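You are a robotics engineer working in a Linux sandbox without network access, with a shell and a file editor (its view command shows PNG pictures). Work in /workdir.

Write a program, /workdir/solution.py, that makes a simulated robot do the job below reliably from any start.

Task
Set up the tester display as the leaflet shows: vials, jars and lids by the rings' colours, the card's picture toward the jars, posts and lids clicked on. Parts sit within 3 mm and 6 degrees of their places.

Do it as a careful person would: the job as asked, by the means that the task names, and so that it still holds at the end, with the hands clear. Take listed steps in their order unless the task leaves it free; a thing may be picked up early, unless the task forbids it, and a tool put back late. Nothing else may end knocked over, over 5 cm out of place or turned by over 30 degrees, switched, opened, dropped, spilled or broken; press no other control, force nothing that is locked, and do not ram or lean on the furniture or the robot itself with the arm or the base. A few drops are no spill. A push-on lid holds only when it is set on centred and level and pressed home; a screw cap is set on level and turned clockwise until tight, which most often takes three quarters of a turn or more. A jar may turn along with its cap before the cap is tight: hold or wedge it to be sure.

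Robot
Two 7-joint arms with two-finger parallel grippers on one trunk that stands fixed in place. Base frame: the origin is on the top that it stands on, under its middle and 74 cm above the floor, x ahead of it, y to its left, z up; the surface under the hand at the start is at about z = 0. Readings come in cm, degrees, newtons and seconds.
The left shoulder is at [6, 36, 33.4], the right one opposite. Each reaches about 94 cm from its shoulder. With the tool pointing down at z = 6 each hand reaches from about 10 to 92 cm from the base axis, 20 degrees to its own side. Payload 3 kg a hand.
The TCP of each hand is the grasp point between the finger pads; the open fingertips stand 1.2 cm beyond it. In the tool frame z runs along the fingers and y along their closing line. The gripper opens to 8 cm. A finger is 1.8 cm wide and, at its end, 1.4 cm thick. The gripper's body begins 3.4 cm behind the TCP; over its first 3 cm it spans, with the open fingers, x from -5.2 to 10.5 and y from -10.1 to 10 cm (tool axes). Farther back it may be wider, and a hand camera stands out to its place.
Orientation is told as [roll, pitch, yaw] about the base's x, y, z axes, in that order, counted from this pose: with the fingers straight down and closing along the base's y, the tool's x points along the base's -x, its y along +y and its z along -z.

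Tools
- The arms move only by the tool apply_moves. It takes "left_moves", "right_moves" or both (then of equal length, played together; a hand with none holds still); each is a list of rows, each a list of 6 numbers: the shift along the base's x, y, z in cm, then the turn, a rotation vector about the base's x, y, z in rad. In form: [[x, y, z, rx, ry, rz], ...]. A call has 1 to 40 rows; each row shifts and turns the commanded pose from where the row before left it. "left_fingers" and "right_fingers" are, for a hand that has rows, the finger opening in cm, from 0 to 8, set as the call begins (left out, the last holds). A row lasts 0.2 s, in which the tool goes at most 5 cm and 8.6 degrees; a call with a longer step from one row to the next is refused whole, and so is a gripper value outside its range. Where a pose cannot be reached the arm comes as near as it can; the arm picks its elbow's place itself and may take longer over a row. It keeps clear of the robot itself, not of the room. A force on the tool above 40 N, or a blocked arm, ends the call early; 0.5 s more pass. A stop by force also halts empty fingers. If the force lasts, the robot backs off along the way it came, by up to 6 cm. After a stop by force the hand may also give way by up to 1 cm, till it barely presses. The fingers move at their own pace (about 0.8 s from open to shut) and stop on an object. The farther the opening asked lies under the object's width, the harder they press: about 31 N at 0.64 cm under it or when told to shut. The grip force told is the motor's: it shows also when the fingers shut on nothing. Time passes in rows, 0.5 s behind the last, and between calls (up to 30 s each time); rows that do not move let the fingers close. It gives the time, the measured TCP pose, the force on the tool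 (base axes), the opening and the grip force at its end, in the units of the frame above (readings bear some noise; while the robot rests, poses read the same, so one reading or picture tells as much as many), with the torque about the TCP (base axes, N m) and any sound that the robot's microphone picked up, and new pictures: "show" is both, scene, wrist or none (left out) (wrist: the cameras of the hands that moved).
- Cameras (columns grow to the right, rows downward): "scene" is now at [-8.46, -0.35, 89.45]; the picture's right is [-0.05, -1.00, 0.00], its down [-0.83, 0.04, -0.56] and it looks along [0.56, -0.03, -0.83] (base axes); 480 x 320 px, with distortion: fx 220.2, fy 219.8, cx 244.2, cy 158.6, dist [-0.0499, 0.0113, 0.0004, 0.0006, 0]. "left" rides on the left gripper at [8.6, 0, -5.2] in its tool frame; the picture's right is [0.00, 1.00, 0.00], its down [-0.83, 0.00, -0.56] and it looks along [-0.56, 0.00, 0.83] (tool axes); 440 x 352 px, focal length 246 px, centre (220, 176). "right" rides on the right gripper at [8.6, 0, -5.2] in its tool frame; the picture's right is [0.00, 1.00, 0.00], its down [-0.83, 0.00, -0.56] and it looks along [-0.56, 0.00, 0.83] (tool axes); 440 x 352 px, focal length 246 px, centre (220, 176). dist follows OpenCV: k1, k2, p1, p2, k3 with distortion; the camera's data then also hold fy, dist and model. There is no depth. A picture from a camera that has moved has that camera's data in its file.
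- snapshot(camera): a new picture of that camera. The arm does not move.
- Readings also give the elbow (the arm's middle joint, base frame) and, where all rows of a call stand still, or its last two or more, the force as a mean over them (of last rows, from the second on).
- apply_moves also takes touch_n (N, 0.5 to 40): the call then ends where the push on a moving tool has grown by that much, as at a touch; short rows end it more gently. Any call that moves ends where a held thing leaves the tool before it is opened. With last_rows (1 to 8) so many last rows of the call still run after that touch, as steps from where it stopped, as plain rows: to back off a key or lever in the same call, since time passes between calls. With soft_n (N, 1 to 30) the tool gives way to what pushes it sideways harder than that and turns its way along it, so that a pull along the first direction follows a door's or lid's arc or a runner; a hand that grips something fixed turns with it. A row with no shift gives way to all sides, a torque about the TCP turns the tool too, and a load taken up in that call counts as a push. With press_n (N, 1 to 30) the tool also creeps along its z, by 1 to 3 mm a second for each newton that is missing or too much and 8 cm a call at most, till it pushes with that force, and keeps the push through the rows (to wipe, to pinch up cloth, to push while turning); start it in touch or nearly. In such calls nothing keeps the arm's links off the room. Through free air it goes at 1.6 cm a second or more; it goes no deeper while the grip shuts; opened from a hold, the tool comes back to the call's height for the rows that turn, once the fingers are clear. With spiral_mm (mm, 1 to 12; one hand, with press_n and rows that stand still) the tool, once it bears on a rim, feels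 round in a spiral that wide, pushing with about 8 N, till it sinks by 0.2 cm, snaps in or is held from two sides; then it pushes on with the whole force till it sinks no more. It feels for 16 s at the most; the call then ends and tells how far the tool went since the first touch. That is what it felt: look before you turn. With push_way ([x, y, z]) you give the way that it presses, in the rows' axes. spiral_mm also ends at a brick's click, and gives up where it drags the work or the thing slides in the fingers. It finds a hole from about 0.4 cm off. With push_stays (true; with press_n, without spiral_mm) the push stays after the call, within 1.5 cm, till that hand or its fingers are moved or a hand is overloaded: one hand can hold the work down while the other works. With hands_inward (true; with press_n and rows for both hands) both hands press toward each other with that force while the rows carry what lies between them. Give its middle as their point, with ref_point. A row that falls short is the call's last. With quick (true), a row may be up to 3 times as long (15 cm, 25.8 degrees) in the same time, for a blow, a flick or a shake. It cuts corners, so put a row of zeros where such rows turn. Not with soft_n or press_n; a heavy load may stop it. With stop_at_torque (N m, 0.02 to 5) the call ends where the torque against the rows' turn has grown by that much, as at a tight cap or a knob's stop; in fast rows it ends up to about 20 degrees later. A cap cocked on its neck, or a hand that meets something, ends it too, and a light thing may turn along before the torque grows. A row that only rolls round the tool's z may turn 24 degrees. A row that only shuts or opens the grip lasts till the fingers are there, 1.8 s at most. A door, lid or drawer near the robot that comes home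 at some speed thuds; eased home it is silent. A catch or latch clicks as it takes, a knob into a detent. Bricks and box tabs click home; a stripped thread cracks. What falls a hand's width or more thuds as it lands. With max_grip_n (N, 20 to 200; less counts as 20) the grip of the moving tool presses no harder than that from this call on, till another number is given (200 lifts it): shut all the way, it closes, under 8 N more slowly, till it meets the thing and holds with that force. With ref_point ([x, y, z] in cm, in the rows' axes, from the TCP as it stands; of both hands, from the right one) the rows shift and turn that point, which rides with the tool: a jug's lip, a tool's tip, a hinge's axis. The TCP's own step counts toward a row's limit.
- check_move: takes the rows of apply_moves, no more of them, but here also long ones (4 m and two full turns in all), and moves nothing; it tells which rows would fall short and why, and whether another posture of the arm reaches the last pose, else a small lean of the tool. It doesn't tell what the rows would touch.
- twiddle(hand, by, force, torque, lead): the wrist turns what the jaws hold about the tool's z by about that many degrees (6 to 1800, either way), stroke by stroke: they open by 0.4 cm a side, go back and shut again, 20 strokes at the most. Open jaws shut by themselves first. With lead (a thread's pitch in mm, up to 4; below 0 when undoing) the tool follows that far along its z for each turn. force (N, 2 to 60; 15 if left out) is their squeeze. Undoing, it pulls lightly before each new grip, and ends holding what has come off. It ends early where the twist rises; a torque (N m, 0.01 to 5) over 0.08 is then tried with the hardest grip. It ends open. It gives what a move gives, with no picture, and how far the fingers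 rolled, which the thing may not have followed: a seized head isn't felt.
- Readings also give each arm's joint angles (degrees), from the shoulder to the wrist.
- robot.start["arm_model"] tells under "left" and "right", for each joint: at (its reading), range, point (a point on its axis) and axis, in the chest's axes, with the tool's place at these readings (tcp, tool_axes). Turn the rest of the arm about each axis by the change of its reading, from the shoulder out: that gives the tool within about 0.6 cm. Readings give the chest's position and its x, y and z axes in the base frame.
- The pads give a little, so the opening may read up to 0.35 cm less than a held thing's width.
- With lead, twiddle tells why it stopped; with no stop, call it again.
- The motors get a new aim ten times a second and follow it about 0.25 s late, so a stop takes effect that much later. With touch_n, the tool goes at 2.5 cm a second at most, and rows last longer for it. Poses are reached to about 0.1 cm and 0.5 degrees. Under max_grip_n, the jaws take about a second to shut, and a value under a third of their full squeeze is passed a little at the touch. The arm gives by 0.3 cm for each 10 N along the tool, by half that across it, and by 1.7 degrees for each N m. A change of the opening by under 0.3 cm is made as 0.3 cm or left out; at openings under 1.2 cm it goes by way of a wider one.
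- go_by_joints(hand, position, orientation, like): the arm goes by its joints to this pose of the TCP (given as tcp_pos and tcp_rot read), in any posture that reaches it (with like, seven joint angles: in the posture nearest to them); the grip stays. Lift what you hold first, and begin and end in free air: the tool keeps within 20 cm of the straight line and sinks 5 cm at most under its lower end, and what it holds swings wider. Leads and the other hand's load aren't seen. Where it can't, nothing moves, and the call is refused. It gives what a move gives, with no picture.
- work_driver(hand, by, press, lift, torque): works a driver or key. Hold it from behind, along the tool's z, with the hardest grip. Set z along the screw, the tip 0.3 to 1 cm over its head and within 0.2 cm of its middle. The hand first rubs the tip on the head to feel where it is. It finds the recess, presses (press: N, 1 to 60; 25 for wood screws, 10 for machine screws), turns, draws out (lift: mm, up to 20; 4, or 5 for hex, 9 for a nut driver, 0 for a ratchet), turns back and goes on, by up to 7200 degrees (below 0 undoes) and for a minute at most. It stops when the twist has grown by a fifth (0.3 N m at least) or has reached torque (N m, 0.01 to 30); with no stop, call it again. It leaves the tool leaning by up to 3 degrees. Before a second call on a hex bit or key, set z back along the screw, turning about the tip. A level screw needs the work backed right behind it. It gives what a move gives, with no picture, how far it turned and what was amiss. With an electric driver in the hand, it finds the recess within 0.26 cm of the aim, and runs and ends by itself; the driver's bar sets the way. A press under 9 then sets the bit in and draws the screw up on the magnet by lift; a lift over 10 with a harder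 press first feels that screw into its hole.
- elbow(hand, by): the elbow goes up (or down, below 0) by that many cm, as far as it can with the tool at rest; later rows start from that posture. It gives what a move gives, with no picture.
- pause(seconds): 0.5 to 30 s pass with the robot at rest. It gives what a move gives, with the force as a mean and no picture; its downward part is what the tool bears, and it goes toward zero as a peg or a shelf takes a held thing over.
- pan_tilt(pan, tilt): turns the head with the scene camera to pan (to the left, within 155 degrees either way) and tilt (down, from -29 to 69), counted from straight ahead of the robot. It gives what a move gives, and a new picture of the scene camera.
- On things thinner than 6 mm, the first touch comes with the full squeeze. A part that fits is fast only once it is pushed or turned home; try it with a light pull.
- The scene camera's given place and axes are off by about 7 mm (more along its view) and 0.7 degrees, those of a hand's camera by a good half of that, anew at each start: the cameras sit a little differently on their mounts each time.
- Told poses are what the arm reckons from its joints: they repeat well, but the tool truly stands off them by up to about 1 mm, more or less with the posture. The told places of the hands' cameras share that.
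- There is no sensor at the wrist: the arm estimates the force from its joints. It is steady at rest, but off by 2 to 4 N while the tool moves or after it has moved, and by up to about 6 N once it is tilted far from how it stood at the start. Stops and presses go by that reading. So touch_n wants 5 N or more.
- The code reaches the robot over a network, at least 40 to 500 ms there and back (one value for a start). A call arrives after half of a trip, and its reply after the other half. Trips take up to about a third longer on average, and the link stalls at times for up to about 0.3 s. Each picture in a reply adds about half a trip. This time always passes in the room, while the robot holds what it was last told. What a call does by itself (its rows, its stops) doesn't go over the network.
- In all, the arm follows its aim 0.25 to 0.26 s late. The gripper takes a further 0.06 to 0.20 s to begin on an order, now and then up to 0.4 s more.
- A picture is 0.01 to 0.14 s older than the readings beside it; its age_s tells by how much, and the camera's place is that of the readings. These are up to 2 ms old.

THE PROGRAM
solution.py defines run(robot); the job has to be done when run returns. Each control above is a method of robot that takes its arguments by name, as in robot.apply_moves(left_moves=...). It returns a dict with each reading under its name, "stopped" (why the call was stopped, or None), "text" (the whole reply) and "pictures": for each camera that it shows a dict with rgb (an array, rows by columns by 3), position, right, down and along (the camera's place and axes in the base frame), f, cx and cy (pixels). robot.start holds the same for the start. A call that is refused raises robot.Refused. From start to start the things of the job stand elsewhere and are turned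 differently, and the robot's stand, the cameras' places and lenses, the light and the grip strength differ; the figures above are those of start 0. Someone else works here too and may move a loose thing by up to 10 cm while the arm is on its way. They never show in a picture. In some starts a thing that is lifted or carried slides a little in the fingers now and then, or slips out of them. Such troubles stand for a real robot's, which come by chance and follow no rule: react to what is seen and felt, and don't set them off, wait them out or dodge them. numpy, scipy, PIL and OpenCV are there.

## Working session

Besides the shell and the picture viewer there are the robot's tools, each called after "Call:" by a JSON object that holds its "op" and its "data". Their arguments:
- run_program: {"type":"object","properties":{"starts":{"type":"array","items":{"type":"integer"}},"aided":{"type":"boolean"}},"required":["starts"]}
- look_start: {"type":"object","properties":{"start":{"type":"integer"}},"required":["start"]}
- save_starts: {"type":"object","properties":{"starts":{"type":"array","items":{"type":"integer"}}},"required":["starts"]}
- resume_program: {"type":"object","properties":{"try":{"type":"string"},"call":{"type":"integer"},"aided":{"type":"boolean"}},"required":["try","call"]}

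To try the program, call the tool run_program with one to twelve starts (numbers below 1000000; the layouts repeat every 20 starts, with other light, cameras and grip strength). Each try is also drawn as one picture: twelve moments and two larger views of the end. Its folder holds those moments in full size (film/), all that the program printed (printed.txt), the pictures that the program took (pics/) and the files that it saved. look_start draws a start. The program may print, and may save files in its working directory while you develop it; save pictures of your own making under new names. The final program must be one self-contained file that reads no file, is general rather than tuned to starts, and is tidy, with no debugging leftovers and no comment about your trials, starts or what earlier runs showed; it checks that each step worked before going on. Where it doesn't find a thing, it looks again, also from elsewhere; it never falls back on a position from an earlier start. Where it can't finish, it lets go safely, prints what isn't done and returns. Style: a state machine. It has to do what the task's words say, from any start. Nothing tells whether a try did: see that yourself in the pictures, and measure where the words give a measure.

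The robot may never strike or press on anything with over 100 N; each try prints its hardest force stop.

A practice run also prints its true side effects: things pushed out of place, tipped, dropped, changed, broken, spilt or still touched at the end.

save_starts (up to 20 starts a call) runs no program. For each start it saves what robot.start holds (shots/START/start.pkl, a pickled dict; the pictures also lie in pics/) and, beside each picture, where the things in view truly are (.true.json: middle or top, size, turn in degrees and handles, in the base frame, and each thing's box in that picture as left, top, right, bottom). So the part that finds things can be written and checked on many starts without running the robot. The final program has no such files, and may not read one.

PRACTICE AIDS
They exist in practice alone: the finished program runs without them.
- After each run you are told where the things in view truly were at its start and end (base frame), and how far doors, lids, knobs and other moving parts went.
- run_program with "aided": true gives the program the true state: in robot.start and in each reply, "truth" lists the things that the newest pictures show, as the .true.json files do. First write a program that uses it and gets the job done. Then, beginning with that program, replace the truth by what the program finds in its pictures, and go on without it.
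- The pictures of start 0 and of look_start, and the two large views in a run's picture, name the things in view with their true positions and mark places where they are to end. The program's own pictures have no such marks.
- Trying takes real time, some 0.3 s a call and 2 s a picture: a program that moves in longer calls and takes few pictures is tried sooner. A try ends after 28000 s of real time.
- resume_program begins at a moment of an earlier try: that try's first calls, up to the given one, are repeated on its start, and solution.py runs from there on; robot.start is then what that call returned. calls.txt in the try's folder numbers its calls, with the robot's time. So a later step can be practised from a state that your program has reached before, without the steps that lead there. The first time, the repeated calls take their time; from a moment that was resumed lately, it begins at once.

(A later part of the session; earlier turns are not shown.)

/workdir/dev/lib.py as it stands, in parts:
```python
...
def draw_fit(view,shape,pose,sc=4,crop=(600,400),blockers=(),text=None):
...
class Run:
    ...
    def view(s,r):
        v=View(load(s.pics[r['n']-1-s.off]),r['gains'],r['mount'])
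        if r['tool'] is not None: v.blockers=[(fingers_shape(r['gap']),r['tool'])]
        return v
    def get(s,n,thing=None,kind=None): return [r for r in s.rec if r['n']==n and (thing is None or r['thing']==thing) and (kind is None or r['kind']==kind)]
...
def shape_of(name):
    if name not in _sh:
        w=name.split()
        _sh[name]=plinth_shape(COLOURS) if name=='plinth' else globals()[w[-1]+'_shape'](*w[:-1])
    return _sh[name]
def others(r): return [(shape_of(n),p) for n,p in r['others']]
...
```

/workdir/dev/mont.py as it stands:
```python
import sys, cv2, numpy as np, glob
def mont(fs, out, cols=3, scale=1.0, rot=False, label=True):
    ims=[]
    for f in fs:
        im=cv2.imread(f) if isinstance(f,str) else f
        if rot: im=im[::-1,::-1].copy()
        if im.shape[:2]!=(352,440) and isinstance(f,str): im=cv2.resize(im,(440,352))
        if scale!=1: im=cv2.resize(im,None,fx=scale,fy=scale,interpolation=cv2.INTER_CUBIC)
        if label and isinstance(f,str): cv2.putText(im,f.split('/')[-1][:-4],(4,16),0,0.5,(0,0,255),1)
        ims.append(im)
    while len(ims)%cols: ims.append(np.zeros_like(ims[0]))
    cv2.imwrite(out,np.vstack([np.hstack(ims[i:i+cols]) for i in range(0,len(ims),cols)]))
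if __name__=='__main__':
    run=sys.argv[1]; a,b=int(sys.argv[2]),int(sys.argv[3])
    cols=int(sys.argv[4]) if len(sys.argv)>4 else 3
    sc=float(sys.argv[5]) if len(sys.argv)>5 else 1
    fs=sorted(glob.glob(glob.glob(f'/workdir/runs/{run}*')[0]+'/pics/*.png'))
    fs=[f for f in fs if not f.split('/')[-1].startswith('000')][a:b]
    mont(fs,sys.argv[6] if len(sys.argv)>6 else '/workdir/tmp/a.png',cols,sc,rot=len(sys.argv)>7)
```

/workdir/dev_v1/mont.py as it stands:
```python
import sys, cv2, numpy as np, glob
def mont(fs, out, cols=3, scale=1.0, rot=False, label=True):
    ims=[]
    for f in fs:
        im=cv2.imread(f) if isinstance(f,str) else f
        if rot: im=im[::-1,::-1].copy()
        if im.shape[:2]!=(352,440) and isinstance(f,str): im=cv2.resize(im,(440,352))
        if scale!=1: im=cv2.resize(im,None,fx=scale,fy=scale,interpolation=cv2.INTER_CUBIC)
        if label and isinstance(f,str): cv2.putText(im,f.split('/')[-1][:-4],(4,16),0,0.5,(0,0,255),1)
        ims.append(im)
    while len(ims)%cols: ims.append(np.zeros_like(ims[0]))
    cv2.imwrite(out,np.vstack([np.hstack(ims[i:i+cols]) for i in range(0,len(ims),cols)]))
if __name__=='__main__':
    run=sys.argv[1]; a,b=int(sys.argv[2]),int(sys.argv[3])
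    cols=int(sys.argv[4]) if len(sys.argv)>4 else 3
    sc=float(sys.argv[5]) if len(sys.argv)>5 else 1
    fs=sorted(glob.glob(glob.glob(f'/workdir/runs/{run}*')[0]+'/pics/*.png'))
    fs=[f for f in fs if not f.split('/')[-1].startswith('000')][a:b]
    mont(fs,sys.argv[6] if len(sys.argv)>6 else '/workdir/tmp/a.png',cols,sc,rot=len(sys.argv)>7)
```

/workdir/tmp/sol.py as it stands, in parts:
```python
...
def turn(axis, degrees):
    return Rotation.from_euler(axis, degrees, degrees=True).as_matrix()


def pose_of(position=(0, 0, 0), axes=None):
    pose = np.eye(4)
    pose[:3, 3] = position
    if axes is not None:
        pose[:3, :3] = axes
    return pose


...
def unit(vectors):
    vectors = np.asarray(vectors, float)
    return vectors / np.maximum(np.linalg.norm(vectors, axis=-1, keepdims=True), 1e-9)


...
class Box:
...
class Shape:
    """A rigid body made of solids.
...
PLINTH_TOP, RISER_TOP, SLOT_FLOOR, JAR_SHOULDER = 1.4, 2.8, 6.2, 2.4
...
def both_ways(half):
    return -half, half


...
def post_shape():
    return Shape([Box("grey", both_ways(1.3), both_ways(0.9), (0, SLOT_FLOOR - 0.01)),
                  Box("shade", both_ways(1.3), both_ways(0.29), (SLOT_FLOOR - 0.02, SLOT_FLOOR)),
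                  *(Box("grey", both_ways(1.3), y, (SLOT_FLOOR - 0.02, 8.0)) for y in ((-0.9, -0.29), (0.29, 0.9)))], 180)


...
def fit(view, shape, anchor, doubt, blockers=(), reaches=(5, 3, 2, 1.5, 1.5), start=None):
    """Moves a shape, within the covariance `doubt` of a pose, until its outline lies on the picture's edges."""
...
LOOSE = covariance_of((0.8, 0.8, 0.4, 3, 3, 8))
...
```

View /workdir/tmp/a.png

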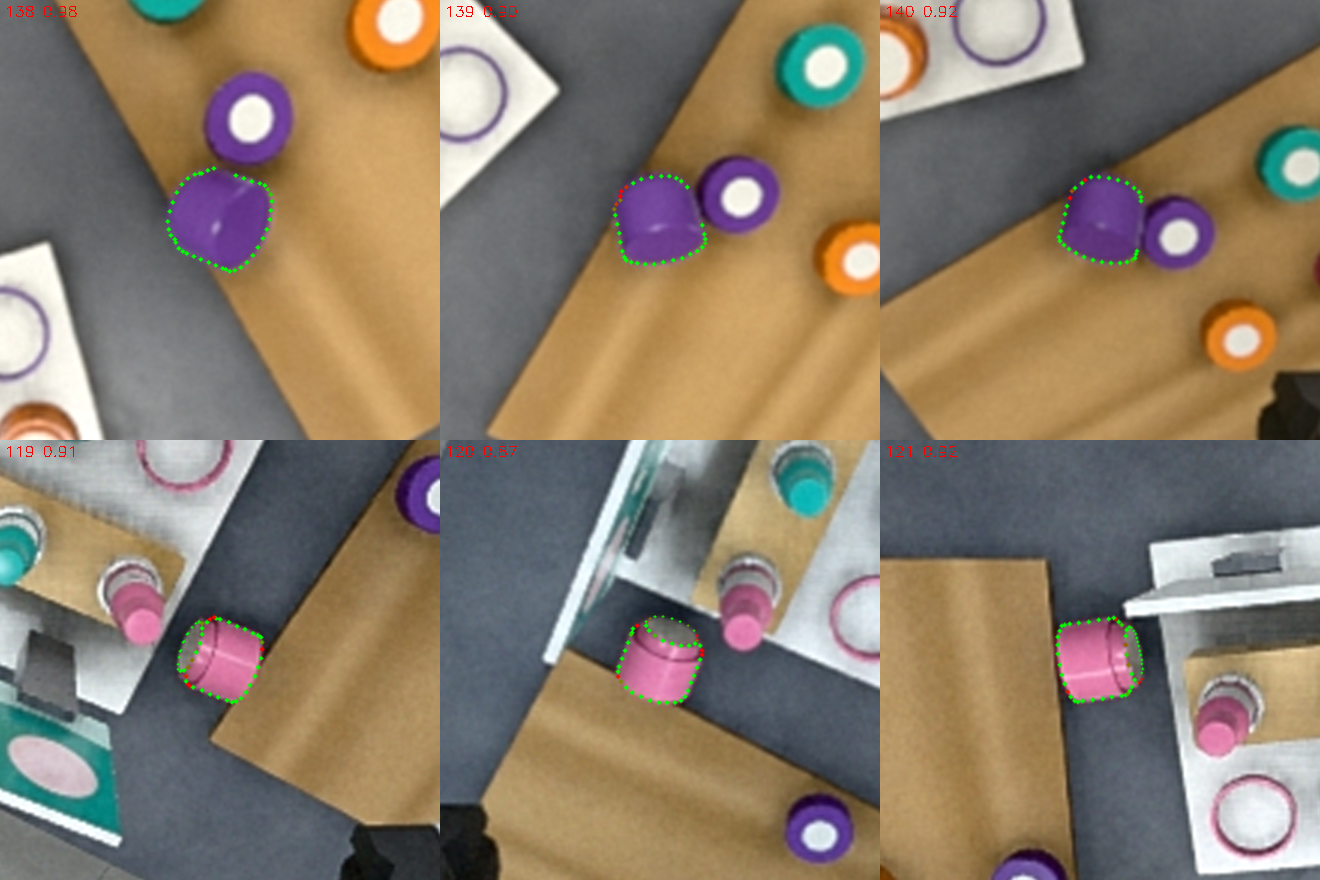

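```bash
cd /workdir/dev; grep -v apply ../runs/025_start27/log.txt | grep -E "(find|match|plan|held).* post|detour|TROUBLE|FORCED" | grep -v "q0.00" | awk 'NR>6' | awk '!/plan/ || !s[$0]++' | cut -c1-150 | awk '{k=$6$7$8$9; if(k!=p)print; p=k}' | head -70
```

```text
[ 67   145s r 121]   plan post (52.07,35.56,0.39) y90.0 t0.1 ('left', (6.0, 1.8, 0.0, 0.0, 0.0, 0.0, 0.0), 90, 13, np.float64(0.66)) 0.0s
[ 69   147s r 123]   match 17 post q0.78 v1.00 (52.06,35.71,0.48) y90.0 t1.1 d [-0.01  0.14  0.09]
[ 69   147s r 124]   find 17 post q0.74 v1.00 (52.05,35.50,0.55) y90.3 t0.2
[ 75   158s r 134] FORCED DROP post 6 15
[ 75   158s r 134] !! TROUBLE carry post practice drop
[ 78   163s r 138] == find_parts post 
[ 81   166s r 147]   find 18 post q0.95 v1.00 (51.48,9.24,1.77) y171.1 t90.3
[ 87   184s r 162]   match 20 post q0.89 v1.00 (51.40,9.10,1.31) y-10.5 t93.0 d [-0.08 -0.14 -0.46]
[ 92   194s r 171]   plan post (51.42,9.24,1.72) y-9.6 t90.9 ('right', (6.0, 2.6, 0, 90, -70, 0.72, 1.1), -100, -77, np.float64(3.08)) 0.2s
[ 92   194s r 171]   plan post (40.94,35.51,0.30) y90.5 t1.1 ('right', (6.0, 1.8, 0.0, 0.0, 0.0, 0.0, 0.0), 90, 13, np.float64(1.34)) 0.1s
[ 97   204s r 185] !! TROUBLE size_up post it is not where it was
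[ 99   213s r 190] == find_parts post 
[102   216s r 194]   find 23 post q0.97 v1.00 (51.33,9.31,1.59) y-9.6 t89.3
[102   216s r 195]   find 23 post q0.98 v1.00 (51.35,9.33,1.41) y-9.9 t88.5
[102   216s r 195]   plan post (51.33,9.31,1.59) y-9.6 t89.3 ('left', (6.0, 2.6, 0, 90, -70, 0.72, 1.1), -100, 103, np.float64(3.71)) 0.1s
[102   216s r 195]   plan post (40.94,35.52,0.32) y90.5 t1.1 ('right', (6.0, 1.8, 0.0, 0.0, 0.0, 0.0, 0.0), 90, 13, np.float64(1.34)) 0.1s
[106   228s r 207]   find 24 post q0.73 v0.99 (52.63,17.27,1.03) y-8.7 t90.1
[106   228s r 208]   plan post (52.63,17.27,1.03) y171.3 t90.1 ('right', (6.0, 2.6, 0, 90, -70, 0.72, 1.1), 81, -77, np.float64(3.68)) 0.1s
[111   244s r 219]   match 25 post q0.68 v0.87 (52.71,17.42,1.26) y170.5 t92.4 d [0.09 0.15 0.24]
[111   244s r 227]   find 25 post q0.89 v0.90 (51.39,9.65,0.85) y170.1 t84.5
[111   244s r 227]   plan post (52.70,17.33,1.30) y170.6 t92.1 ('right', (6.0, 2.6, 0, 90, -76, 0.72, 1.3), 81, -77, np.float64(3.83)) 0.1s
[113   254s r 234]   match 26 post q0.58 v0.79 (52.73,17.51,1.41) y170.4 t93.6 d [0.04 0.17 0.11]
[122   282s r 278]   held post q0.68 v0.84 meas [-0.82 -0.02  0.02 -0.13 -3.05 -0.41] sd [0.14 0.08 0.11 0.68 0.63 0.63] used [-0.82 -0.02  0.02 -0.13
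[124   284s r 283]   held post q0.66 v0.84 meas [ 0.08  0.07 -0.03 -0.33 -0.07  0.16] sd [0.14 0.08 0.1  0.67 0.62 0.63] used [ 0.04  0.03 -0.01 -0.16
[133   299s r 305]   match 30 post q0.86 v0.75 (61.12,-5.10,1.24) y-166.5 t1.7 d [-0.05  0.26 -0.06]
[133   299s r 305]   plan post (40.94,35.52,0.32) y90.5 t1.1 ('left', (6.0, 1.8, 0.0, 0.0, 0.0, 0.0, 0.0), -90, -167, np.float64(1.52)) 0.1s
[138   310s r 314]   match 31 post q0.90 v1.00 (41.07,35.42,0.50) y90.8 t0.6 d [ 0.13 -0.1   0.18]
[138   310s r 314]   plan post (41.01,35.45,0.45) y90.6 t0.8 ('left', (6.0, 1.8, 0.0, 0.0, 0.0, 0.0, 0.0), -89, -167, np.float64(1.48)) 0.2s
[140   313s r 316]   match 32 post q0.85 v1.00 (41.00,35.44,0.61) y90.4 t0.3 d [-0.01 -0.02  0.16]
[146   323s r 328] FORCED DROP post 4 16
[146   323s r 328] !! TROUBLE carry post practice drop
[149   328s r 332] == find_parts post 
[159   363s r 387]   find 35 post q0.71 v1.00 (40.51,21.91,1.65) y34.0 t70.3
[173   441s r 482]   match 38 post q0.26 v0.88 (40.55,21.80,1.94) y31.9 t70.9 d [ 0.04 -0.11  0.29]
[173   441s r 497]   plan post (40.51,21.91,1.65) y34.0 t70.3 ('right', (6.0, 2.6, 0, 90, -70, 0.72, 1.1), 124, -77, np.float64(3.42)) 0.1s
[177   460s r 515] !! TROUBLE size_up post it is not where it was
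[179   468s r 520] == find_parts post 
[182   473s r 539]   find 40 post q0.73 v1.00 (40.28,21.86,2.04) y30.5 t68.9
[182   473s r 552]   find 40 post q0.80 v1.00 (40.44,21.91,2.66) y29.5 t66.8
[188   510s r 576]   match 42 post q0.69 v1.00 (40.92,22.16,2.75) y32.8 t67.2 d [0.48 0.25 0.09]
[188   510s r 589]   find 42 post q0.80 v1.00 (40.73,21.99,2.20) y32.3 t68.3
[202   569s r 658]   match 45 post q0.24 v0.85 (40.77,21.70,2.25) y32.8 t68.5 d [ 0.26 -0.14  0.2 ]
[202   569s r 677]   plan post (40.51,21.84,2.05) y31.1 t68.2 ('right', (6.0, 2.6, 0, 90, -70, 0.72, 1.1), 121, -77, np.float64(2.73)) 0.1s
[206   590s r 693] !! TROUBLE size_up post it is not where it was
[208   597s r 697] == find_parts post 
[211   602s r 718]   find 47 post q0.81 v1.00 (40.47,21.88,2.71) y29.1 t65.8
[211   602s r 731]   find 47 post q0.89 v1.00 (40.65,21.94,3.40) y28.5 t63.5
[217   638s r 758]   match 49 post q0.67 v1.00 (40.74,22.30,3.67) y29.7 t63.0 d [0.09 0.36 0.26]
[217   638s r 770]   find 49 post q0.71 v0.98 (40.48,22.02,1.28) y28.9 t89.7
[226   676s r 827]   find 51 post q0.60 v1.00 (99.39,-37.99,0.39) y-0.2 t3.8
[231   698s r 844]   match 52 post q0.21 v0.76 (41.11,22.13,3.30) y31.1 t65.0 d [0.44 0.12 0.04]
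[231   698s r 858]   plan post (40.67,22.01,3.25) y29.0 t63.3 ('left', (6.0, 2.6, 0.0, 90, 0.0, 0.0, 0.4), -61, -77, np.float64(2.0)) 0.1s
[235   718s r 877] !! TROUBLE size_up post it is not where it was
[237   725s r 882] == find_parts post 
[246   750s r 929]   find 56 post q0.86 v1.00 (40.47,22.04,3.89) y26.4 t60.9
[260   827s r1042]   plan post (40.47,22.04,3.89) y26.4 t60.9 ('left', (6.0, 2.6, 0.0, 90, 0.0, 0.0, 0.4), -64, -77, np.float64(1.22)) 0.0s
[264   849s r1060] !! TROUBLE size_up post it is not where it was
[266   856s r1065] == find_parts post 
[269   859s r1083]   find 61 post q0.77 v0.98 (40.40,21.82,1.70) y27.7 t63.1
[269   859s r1098]   find 61 post q0.78 v1.00 (40.33,21.76,2.35) y28.3 t61.3
[275   897s r1124]   match 63 post q0.62 v1.00 (40.51,21.89,2.08) y33.7 t61.5 d [0.11 0.07 0.38]
[289   961s r1223]   plan post (40.48,21.83,1.32) y30.6 t63.7 ('right', (6.0, 2.6, 0, 90, 48, 0.72, 1.0), -59, 103, np.float64(2.41)) 0.1s
[293   982s r1242] !! TROUBLE size_up post it is not where it was
[295   990s r1247] == find_parts post 
[304  1016s r1290]   find 70 post q0.81 v1.00 (44.18,15.60,1.54) y-152.6 t63.0
[318  1096s r1392]   plan post (44.18,15.60,1.54) y27.4 t63.0 ('right', (6.0, 2.6, 0, 90, 48, 0.72, 1.0), 117, 103, np.float64(1.89)) 0.1s
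[322  1117s r1407]   find 74 post q0.75 v1.00 (40.13,21.90,2.92) y28.0 t83.1
[322  1117s r1407]   plan post (40.13,21.90,2.92) y28.0 t83.1 ('right', (6.0, 2.6, 0, 90, 48, 0.72, 1.0), -62, 103, np.float64(2.45)) 0.1s
[327  1131s r1416]   match 75 post q0.82 v1.00 (40.28,22.01,3.99) y27.9 t82.1 d [0.15 0.1  1.07]
[327  1131s r1416]   plan post (40.21,21.93,3.63) y28.0 t82.7 ('right', (6.0, 2.6, 0, 90, 48, 0.72, 1.0), -62, 103, np.float64(2.43)) 0.1s
```

```bash
cd /workdir/dev; awk '/FORCED DROP orange lid/{f=1} f' ../runs/025_start28/log.txt | grep -v apply | grep -E "(find|match|held).* lid|detour|TROUBLE|FORCED" | grep -v "q0.00" | cut -c1-130 | head -50
```

```text
[632  1109s r1299] FORCED DROP orange lid 6 11
[632  1109s r1299] !! TROUBLE carry orange lid practice drop
[635  1115s r1302] == find_parts orange lid 
[658  1152s r1328]   find 134 orange lid q0.81 v1.00 (46.73,12.94,2.56) y-63.2 t78.2
[658  1152s r1328]   find 134 orange lid q0.94 v1.00 (46.69,12.81,2.45) y-158.9 t83.0
[663  1165s r1341]   match 135 pink lid q0.95 v1.00 (38.65,24.95,0.58) y-15.9 t1.2 d [ 0.08 -0.2  -0.09]
[665  1168s r1343]   match 136 pink lid q0.97 v1.00 (38.70,24.99,0.69) y-19.3 t1.1 d [ 0.12 -0.15  0.01]
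[671  1176s r1351] FORCED DROP pink lid 6 16
[671  1176s r1351] !! TROUBLE carry pink lid practice drop
[674  1181s r1354] == find_parts pink lid 
[684  1200s r1368]   match 139 orange lid q0.53 v1.00 (46.64,12.72,2.36) y-140.1 t78.9 d [-0.05 -0.09 -0.09]
[689  1211s r1376]   find 140 pink lid q0.63 v1.00 (51.00,-13.77,5.49) y92.8 t63.9
[689  1211s r1377]   find 140 pink lid q0.73 v1.00 (51.00,-13.88,5.74) y-173.3 t63.1
[703  1238s r1399]   match 143 pink lid q0.12 v1.00 (50.93,-14.27,6.13) y152.9 t61.6 d [-0.06 -0.39  0.39]
[703  1238s r1400]   find 143 pink lid q0.64 v0.90 (50.89,-10.66,4.77) y-113.7 t23.0
[706  1247s r1405]   match 144 pink lid q0.01 v0.93 (50.85,-10.97,4.69) y-161.8 t23.2 d [-0.05 -0.31 -0.08]
[706  1247s r1408] !! TROUBLE approach pink lid it is not where it was
[708  1253s r1412] == find_parts pink lid 
[711  1257s r1414]   match 145 orange lid q0.15 v0.96 (46.88,12.85,2.62) y-144.2 t77.0 d [0.23 0.1  0.23]
[711  1257s r1415]   find 145 orange lid q0.98 v0.65 (47.48,10.58,1.87) y100.6 t68.2
[711  1257s r1416]   find 145 orange lid q0.97 v0.68 (47.52,10.44,2.02) y96.1 t68.6
[717  1268s r1423]   match 147 orange lid q0.49 v1.00 (47.19,11.14,2.16) y-79.2 t60.1 d [-0.29  0.56  0.29]
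[717  1268s r1426]   find 147 orange lid q0.61 v1.00 (50.94,4.19,5.44) y-109.6 t64.6
[731  1295s r1444]   match 150 orange lid q0.49 v1.00 (47.31,10.76,1.05) y-65.4 t65.2 d [ 0.1  -0.2  -0.47]
[736  1303s r1451]   find 151 orange lid q0.66 v1.00 (47.93,-1.00,5.28) y46.8 t62.1
[758  1341s r1477] == find_parts pink lid 
[762  1348s r1481]   find 157 pink lid q0.65 v1.00 (50.63,-11.09,5.68) y-168.1 t19.4
[762  1348s r1482]   find 157 orange lid q0.79 v1.00 (50.63,-2.02,5.16) y95.8 t64.7
[762  1348s r1483]   find 157 pink lid q0.67 v1.00 (50.71,-11.24,6.08) y-165.3 t16.2
[762  1348s r1483]   find 157 orange lid q0.79 v1.00 (50.63,-2.02,5.16) y95.8 t64.7
[768  1359s r1490]   match 159 orange lid q0.35 v1.00 (47.21,11.13,1.49) y-83.1 t59.9 d [-0.02  0.13  0.04]
[768  1359s r1491]   find 159 orange lid q0.70 v1.00 (51.39,4.02,5.47) y-126.5 t63.1
[768  1359s r1492]   find 159 orange lid q0.74 v1.00 (51.34,4.03,5.45) y-35.1 t62.1
[773  1369s r1497]   match 160 pink lid q0.62 v0.65 (50.11,-11.45,5.69) y174.3 t14.1 d [-0.52 -0.35  0.01]
[782  1387s r1509]   find 162 orange lid q0.76 v1.00 (46.30,12.86,2.58) y-43.2 t77.8
[782  1387s r1509]   find 162 orange lid q0.85 v1.00 (46.36,12.83,2.72) y34.9 t83.4
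[787  1400s r1520]   match 163 pink lid q0.17 v1.00 (50.68,-10.46,5.06) y-176.1 t17.8 d [0.32 0.64 0.1 ]
[787  1400s r1521]   find 163 pink lid q0.61 v1.00 (51.15,-10.40,4.44) y0.6 t3.8
[790  1405s r1524]   match 164 pink lid q0.19 v1.00 (50.86,-10.53,4.22) y178.9 t11.0 d [-0.29 -0.13 -0.22]
[790  1405s r1526] !! TROUBLE approach pink lid it is not where it was
[792  1411s r1529] == find_parts pink lid 
[795  1414s r1530]   match 165 orange lid q0.19 v1.00 (46.51,13.59,2.80) y29.6 t84.9 d [0.15 0.77 0.07]
[795  1414s r1531]   find 165 orange lid q0.86 v0.79 (47.66,10.66,2.00) y109.5 t70.1
[795  1414s r1532]   find 165 pink lid q0.64 v1.00 (51.14,-10.42,5.76) y179.5 t0.3
[795  1414s r1532]   find 165 orange lid q0.92 v0.79 (47.67,10.65,1.97) y37.9 t72.8
[795  1414s r1532]   find 165 pink lid q0.67 v1.00 (51.21,-10.41,6.15) y179.6 t1.5
[795  1414s r1532]   find 165 orange lid q0.92 v0.79 (47.67,10.65,1.97) y37.9 t72.8
[801  1424s r1540]   match 167 pink lid q0.13 v0.65 (50.41,-10.88,5.90) y-179.7 t0.3 d [-0.73 -0.46  0.14]
[801  1424s r1540]   find 167 pink lid q0.97 v0.69 (49.69,-6.53,4.60) y-77.2 t64.3
[801  1424s r1540]   match 167 orange lid q0.51 v1.00 (47.16,11.25,1.87) y34.0 t68.6 d [-0.51  0.58 -0.13]
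```

```bash
cd /workdir/dev; python3 - <<'EOF'
from lib import *
ims=[]
R=Run('025_start27')
for n,k in ((22,'find'),(24,'find'),(25,'find'),(35,'find'),(39,'find'),(49,'find')):
    rs=R.get(n,'post',k); r=rs[-1]
    pose=r['pose'] if r['q']>0 else R.get(35 if n>30 else 18,'post','find')[0]['pose']
    ims.append(draw_fit(R.view(r),shape_of('post'),pose,2.5,(400,400),others(r),f"{n} {r['q']:.2f}"))
R=Run('025_start28')
for n,name in ((134,'orange lid'),(140,'pink lid'),(157,'pink lid')):
    r=R.get(n,name,'find')[-1]
    ims.append(draw_fit(R.view(r),shape_of(name),r['pose'],2,(400,400),others(r),f"{n} {r['q']:.2f}"))
cv2.imwrite('/workdir/tmp/a.png',np.vstack([np.hstack(ims[i:i+3]) for i in (0,3,6)]))
EOF
```

```text
(no output)
```

View /workdir/tmp/a.png

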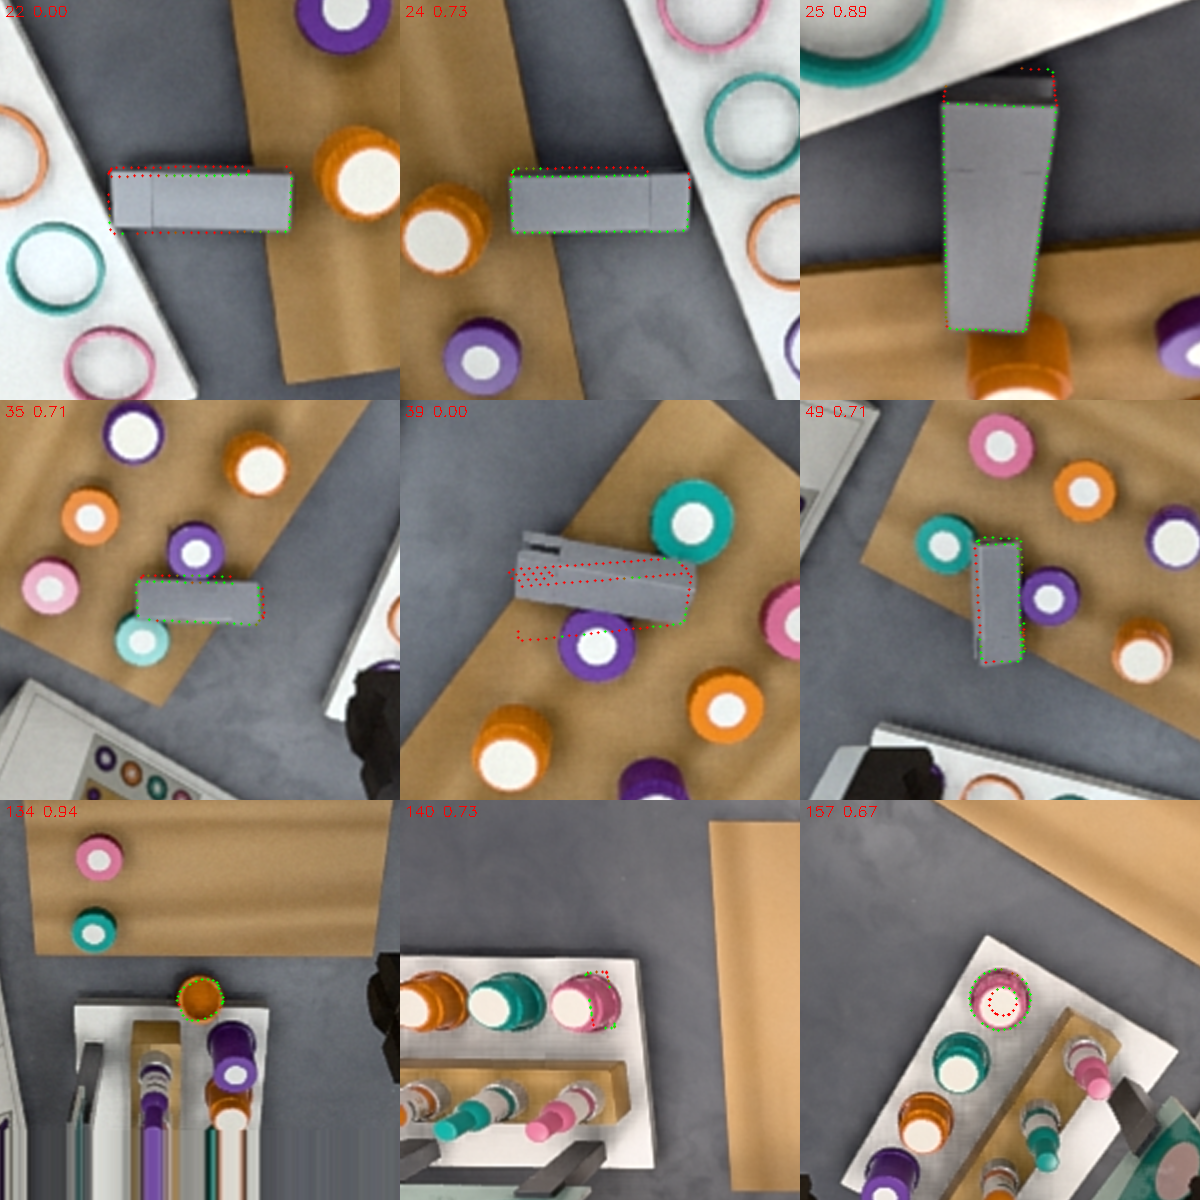

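```bash
cd /workdir/dev; python3 - <<'EOF'
from lib import *
R=Run('025_start28')
ims=[cv2.resize(cv2.imread(R.pics[n-1]),(440,352)) for n in (137,138,139,140,141,142)]
cv2.imwrite('/workdir/tmp/a.png',np.vstack([np.hstack(ims[i:i+3]) for i in (0,3)]))
EOF
grep -B6 "FORCED DROP pink lid" ../runs/025_start28/log.txt | cut -c1-150
```

```text
[667  1171s r1345]     apply r 1 {'right_fingers': 0.0} [38.55, 25.13, 2.19] [0.1, -7.9, -151.5] F [-0.5, -0.5, -0.1] g 3.67 J [58, 54, 4, 82, 2, 51, 
[668  1172s r1347]     apply r 4  [38.55, 25.11, 5.15] [0.1, -8.0, -151.5] F [-1.5, 0.7, 0.7] g 3.67 J [59, 50, 3, 84, 3, 53, -150] ez 47.31  
[668  1172s r1347] == carry pink lid 
[669  1174s r1349]     apply r 6  [41.12, 16.86, 13.55] [-0.2, -7.9, -158.3] F [-1.5, -0.6, -0.5] g 3.67 J [54, 32, 1, 102, 5, 53, -150] ez 55.81  
[670  1175s r1350]     apply r 3 {'right_fingers': 4.67} [43.78, 8.71, 13.65] [0.1, -7.9, -165.5] F [-1.8, -0.9, -1.1] g 4.64 J [49, 25, 0, 114, 6, 48
[671  1176s r1351]     apply r 1 {'right_fingers': 0.0} [43.8, 8.7, 13.6] [0.2, -8.0, -165.5] F [-2.1, -0.7, -1.2] g 0.0 J [49, 25, 0, 114, 6, 48, -15
[671  1176s r1351] FORCED DROP pink lid 6 16
```

View /workdir/tmp/a.png

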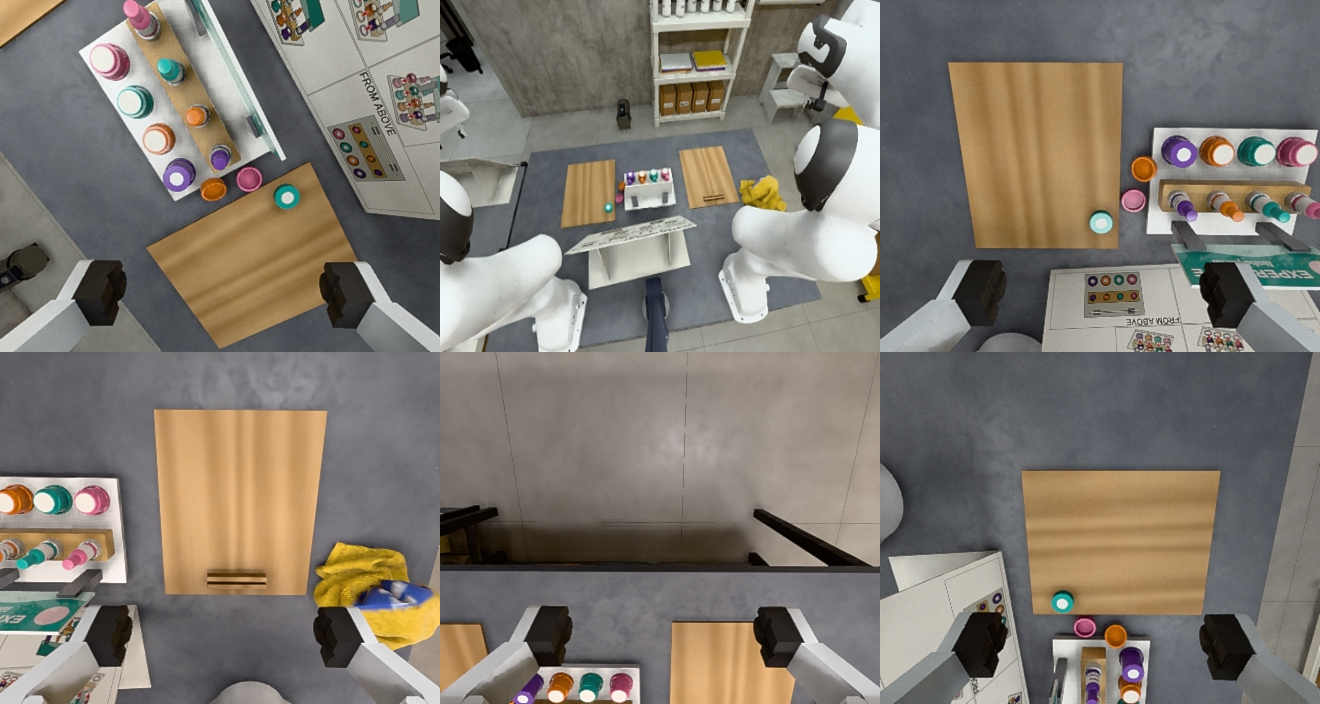

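```bash
cd /workdir/dev; cat > t_post.py <<'EOF'
from lib import *
import sol, sys
R=Run('025_start27')
def variants():
    yield 'now', post_shape()
    yield 'dark', Shape([Box("grey", both_ways(1.3), both_ways(0.9), (0, SLOT_FLOOR - 0.01)),
                  Box("black", both_ways(1.3), both_ways(0.29), (SLOT_FLOOR - 0.02, SLOT_FLOOR)),
                  *(Box("grey", both_ways(1.3), y, (SLOT_FLOOR - 0.02, 8.0)) for y in ((-0.9, -0.29), (0.29, 0.9))),
                  *(Box("black", both_ways(1.28), y, (SLOT_FLOOR, 7.98)) for y in ((-0.29, -0.28), (0.28, 0.29)))], 180)
# middles, axis direction (foot->top)
cases=[(n,(52.05,13.3,1.2),-100+0) for n in (18,22,23,24,25,26)]+[(n,(42.2,18.8,1.5),-60) for n in (35,39,40,42,43,47,48,49,53,56,60,61,70,74,75)]
for name,S in variants():
    print(name)
    for n,mid,d in cases:
        rs=[r for r in R.rec if r['n']==n]
        if not rs: continue
        r=[x for x in rs if x['thing']=='post'][0]; v=R.view(r); out=[]
        for roll in (0,90):
            for flip in (0,180):
                ax=turn('z',d+flip)@turn('y',90)@turn('z',roll+90)
                pose=pose_of(np.array(mid)+[0,0,.4*(roll==90)]-ax@S.middle,ax)
                m=fit(v,S,pose,LOOSE,others(r),(7,4,3,2,1.5)); out.append(f'{m.quality:.2f}/{m.score:.2f}')
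        print(n,out,'el',round(np.degrees(np.arccos(unit(v.eye-mid)[2]))))
EOF
python3 t_post.py
```

```text
now
18 ['0.87/0.87', '0.95/0.95', '0.23/0.23', '0.28/0.28'] el 12
22 ['0.72/0.72', '0.52/0.52', '0.40/0.40', '0.34/0.34'] el 14
23 ['0.92/0.92', '0.97/0.97', '0.30/0.30', '0.40/0.40'] el 12
24 ['0.80/0.77', '0.76/0.74', '0.65/0.61', '0.72/0.62'] el 14
25 ['0.95/0.81', '0.93/0.90', '0.45/0.45', '0.69/0.69'] el 44
26 ['0.58/0.53', '0.68/0.65', '0.10/0.10', '0.21/0.21'] el 64
35 ['0.74/0.73', '0.73/0.72', '0.38/0.38', '0.38/0.38'] el 26
39 ['0.61/0.61', '0.66/0.66', '0.38/0.38', '0.46/0.46'] el 13
40 ['0.68/0.68', '0.69/0.69', '0.48/0.48', '0.51/0.51'] el 13
42 ['0.78/0.75', '0.70/0.70', '0.40/0.40', '0.42/0.42'] el 26
43 ['0.00/0.00', '0.00/0.00', '0.00/0.00', '0.00/0.00'] el 49
47 ['0.64/0.64', '0.68/0.68', '0.46/0.46', '0.50/0.50'] el 12
49 ['0.69/0.69', '0.65/0.65', '0.46/0.46', '0.39/0.39'] el 23
53 ['0.49/0.49', '0.66/0.66', '0.39/0.39', '0.50/0.50'] el 12
56 ['0.63/0.63', '0.68/0.68', '0.42/0.42', '0.26/0.26'] el 13
60 ['0.57/0.57', '0.67/0.67', '0.45/0.45', '0.45/0.45'] el 12
61 ['0.57/0.57', '0.64/0.64', '0.50/0.50', '0.45/0.45'] el 12
70 ['0.67/0.67', '0.68/0.68', '0.48/0.48', '0.27/0.27'] el 10
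74 ['0.81/0.81', '0.63/0.63', '0.44/0.44', '0.55/0.55'] el 13
75 ['0.82/0.82', '0.32/0.32', '0.36/0.36', '0.30/0.30'] el 8
dark
18 ['0.87/0.87', '0.95/0.95', '0.16/0.16', '0.28/0.28'] el 12
22 ['0.59/0.59', '0.69/0.69', '0.25/0.25', '0.27/0.27'] el 14
23 ['0.86/0.86', '0.97/0.97', '0.15/0.15', '0.28/0.28'] el 12
24 ['0.81/0.80', '0.74/0.69', '0.33/0.30', '0.26/0.25'] el 14
25 ['0.95/0.73', '0.93/0.90', '0.15/0.15', '0.43/0.43'] el 44
26 ['0.79/0.57', '0.68/0.65', '0.07/0.07', '0.18/0.18'] el 64
35 ['0.77/0.77', '0.82/0.82', '0.20/0.20', '0.17/0.17'] el 26
39 ['0.46/0.46', '0.67/0.67', '0.27/0.27', '0.32/0.32'] el 13
40 ['0.69/0.69', '0.68/0.68', '0.24/0.24', '0.16/0.16'] el 13
42 ['0.71/0.71', '0.85/0.85', '0.26/0.26', '0.24/0.24'] el 26
43 ['0.00/0.00', '0.00/0.00', '0.00/0.00', '0.00/0.00'] el 49
47 ['0.66/0.66', '0.69/0.69', '0.22/0.22', '0.29/0.29'] el 12
49 ['0.73/0.73', '0.73/0.73', '0.33/0.33', '0.19/0.19'] el 23
53 ['0.40/0.40', '0.72/0.72', '0.24/0.24', '0.38/0.38'] el 12
56 ['0.67/0.67', '0.70/0.70', '0.55/0.55', '0.23/0.23'] el 13
60 ['0.50/0.50', '0.71/0.71', '0.25/0.25', '0.41/0.41'] el 12
61 ['0.54/0.54', '0.69/0.69', '0.27/0.27', '0.43/0.43'] el 12
70 ['0.69/0.69', '0.70/0.70', '0.20/0.20', '0.14/0.14'] el 10
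74 ['0.78/0.78', '0.65/0.65', '0.26/0.26', '0.43/0.43'] el 13
75 ['0.82/0.82', '0.32/0.32', '0.20/0.20', '0.38/0.38'] el 8
```

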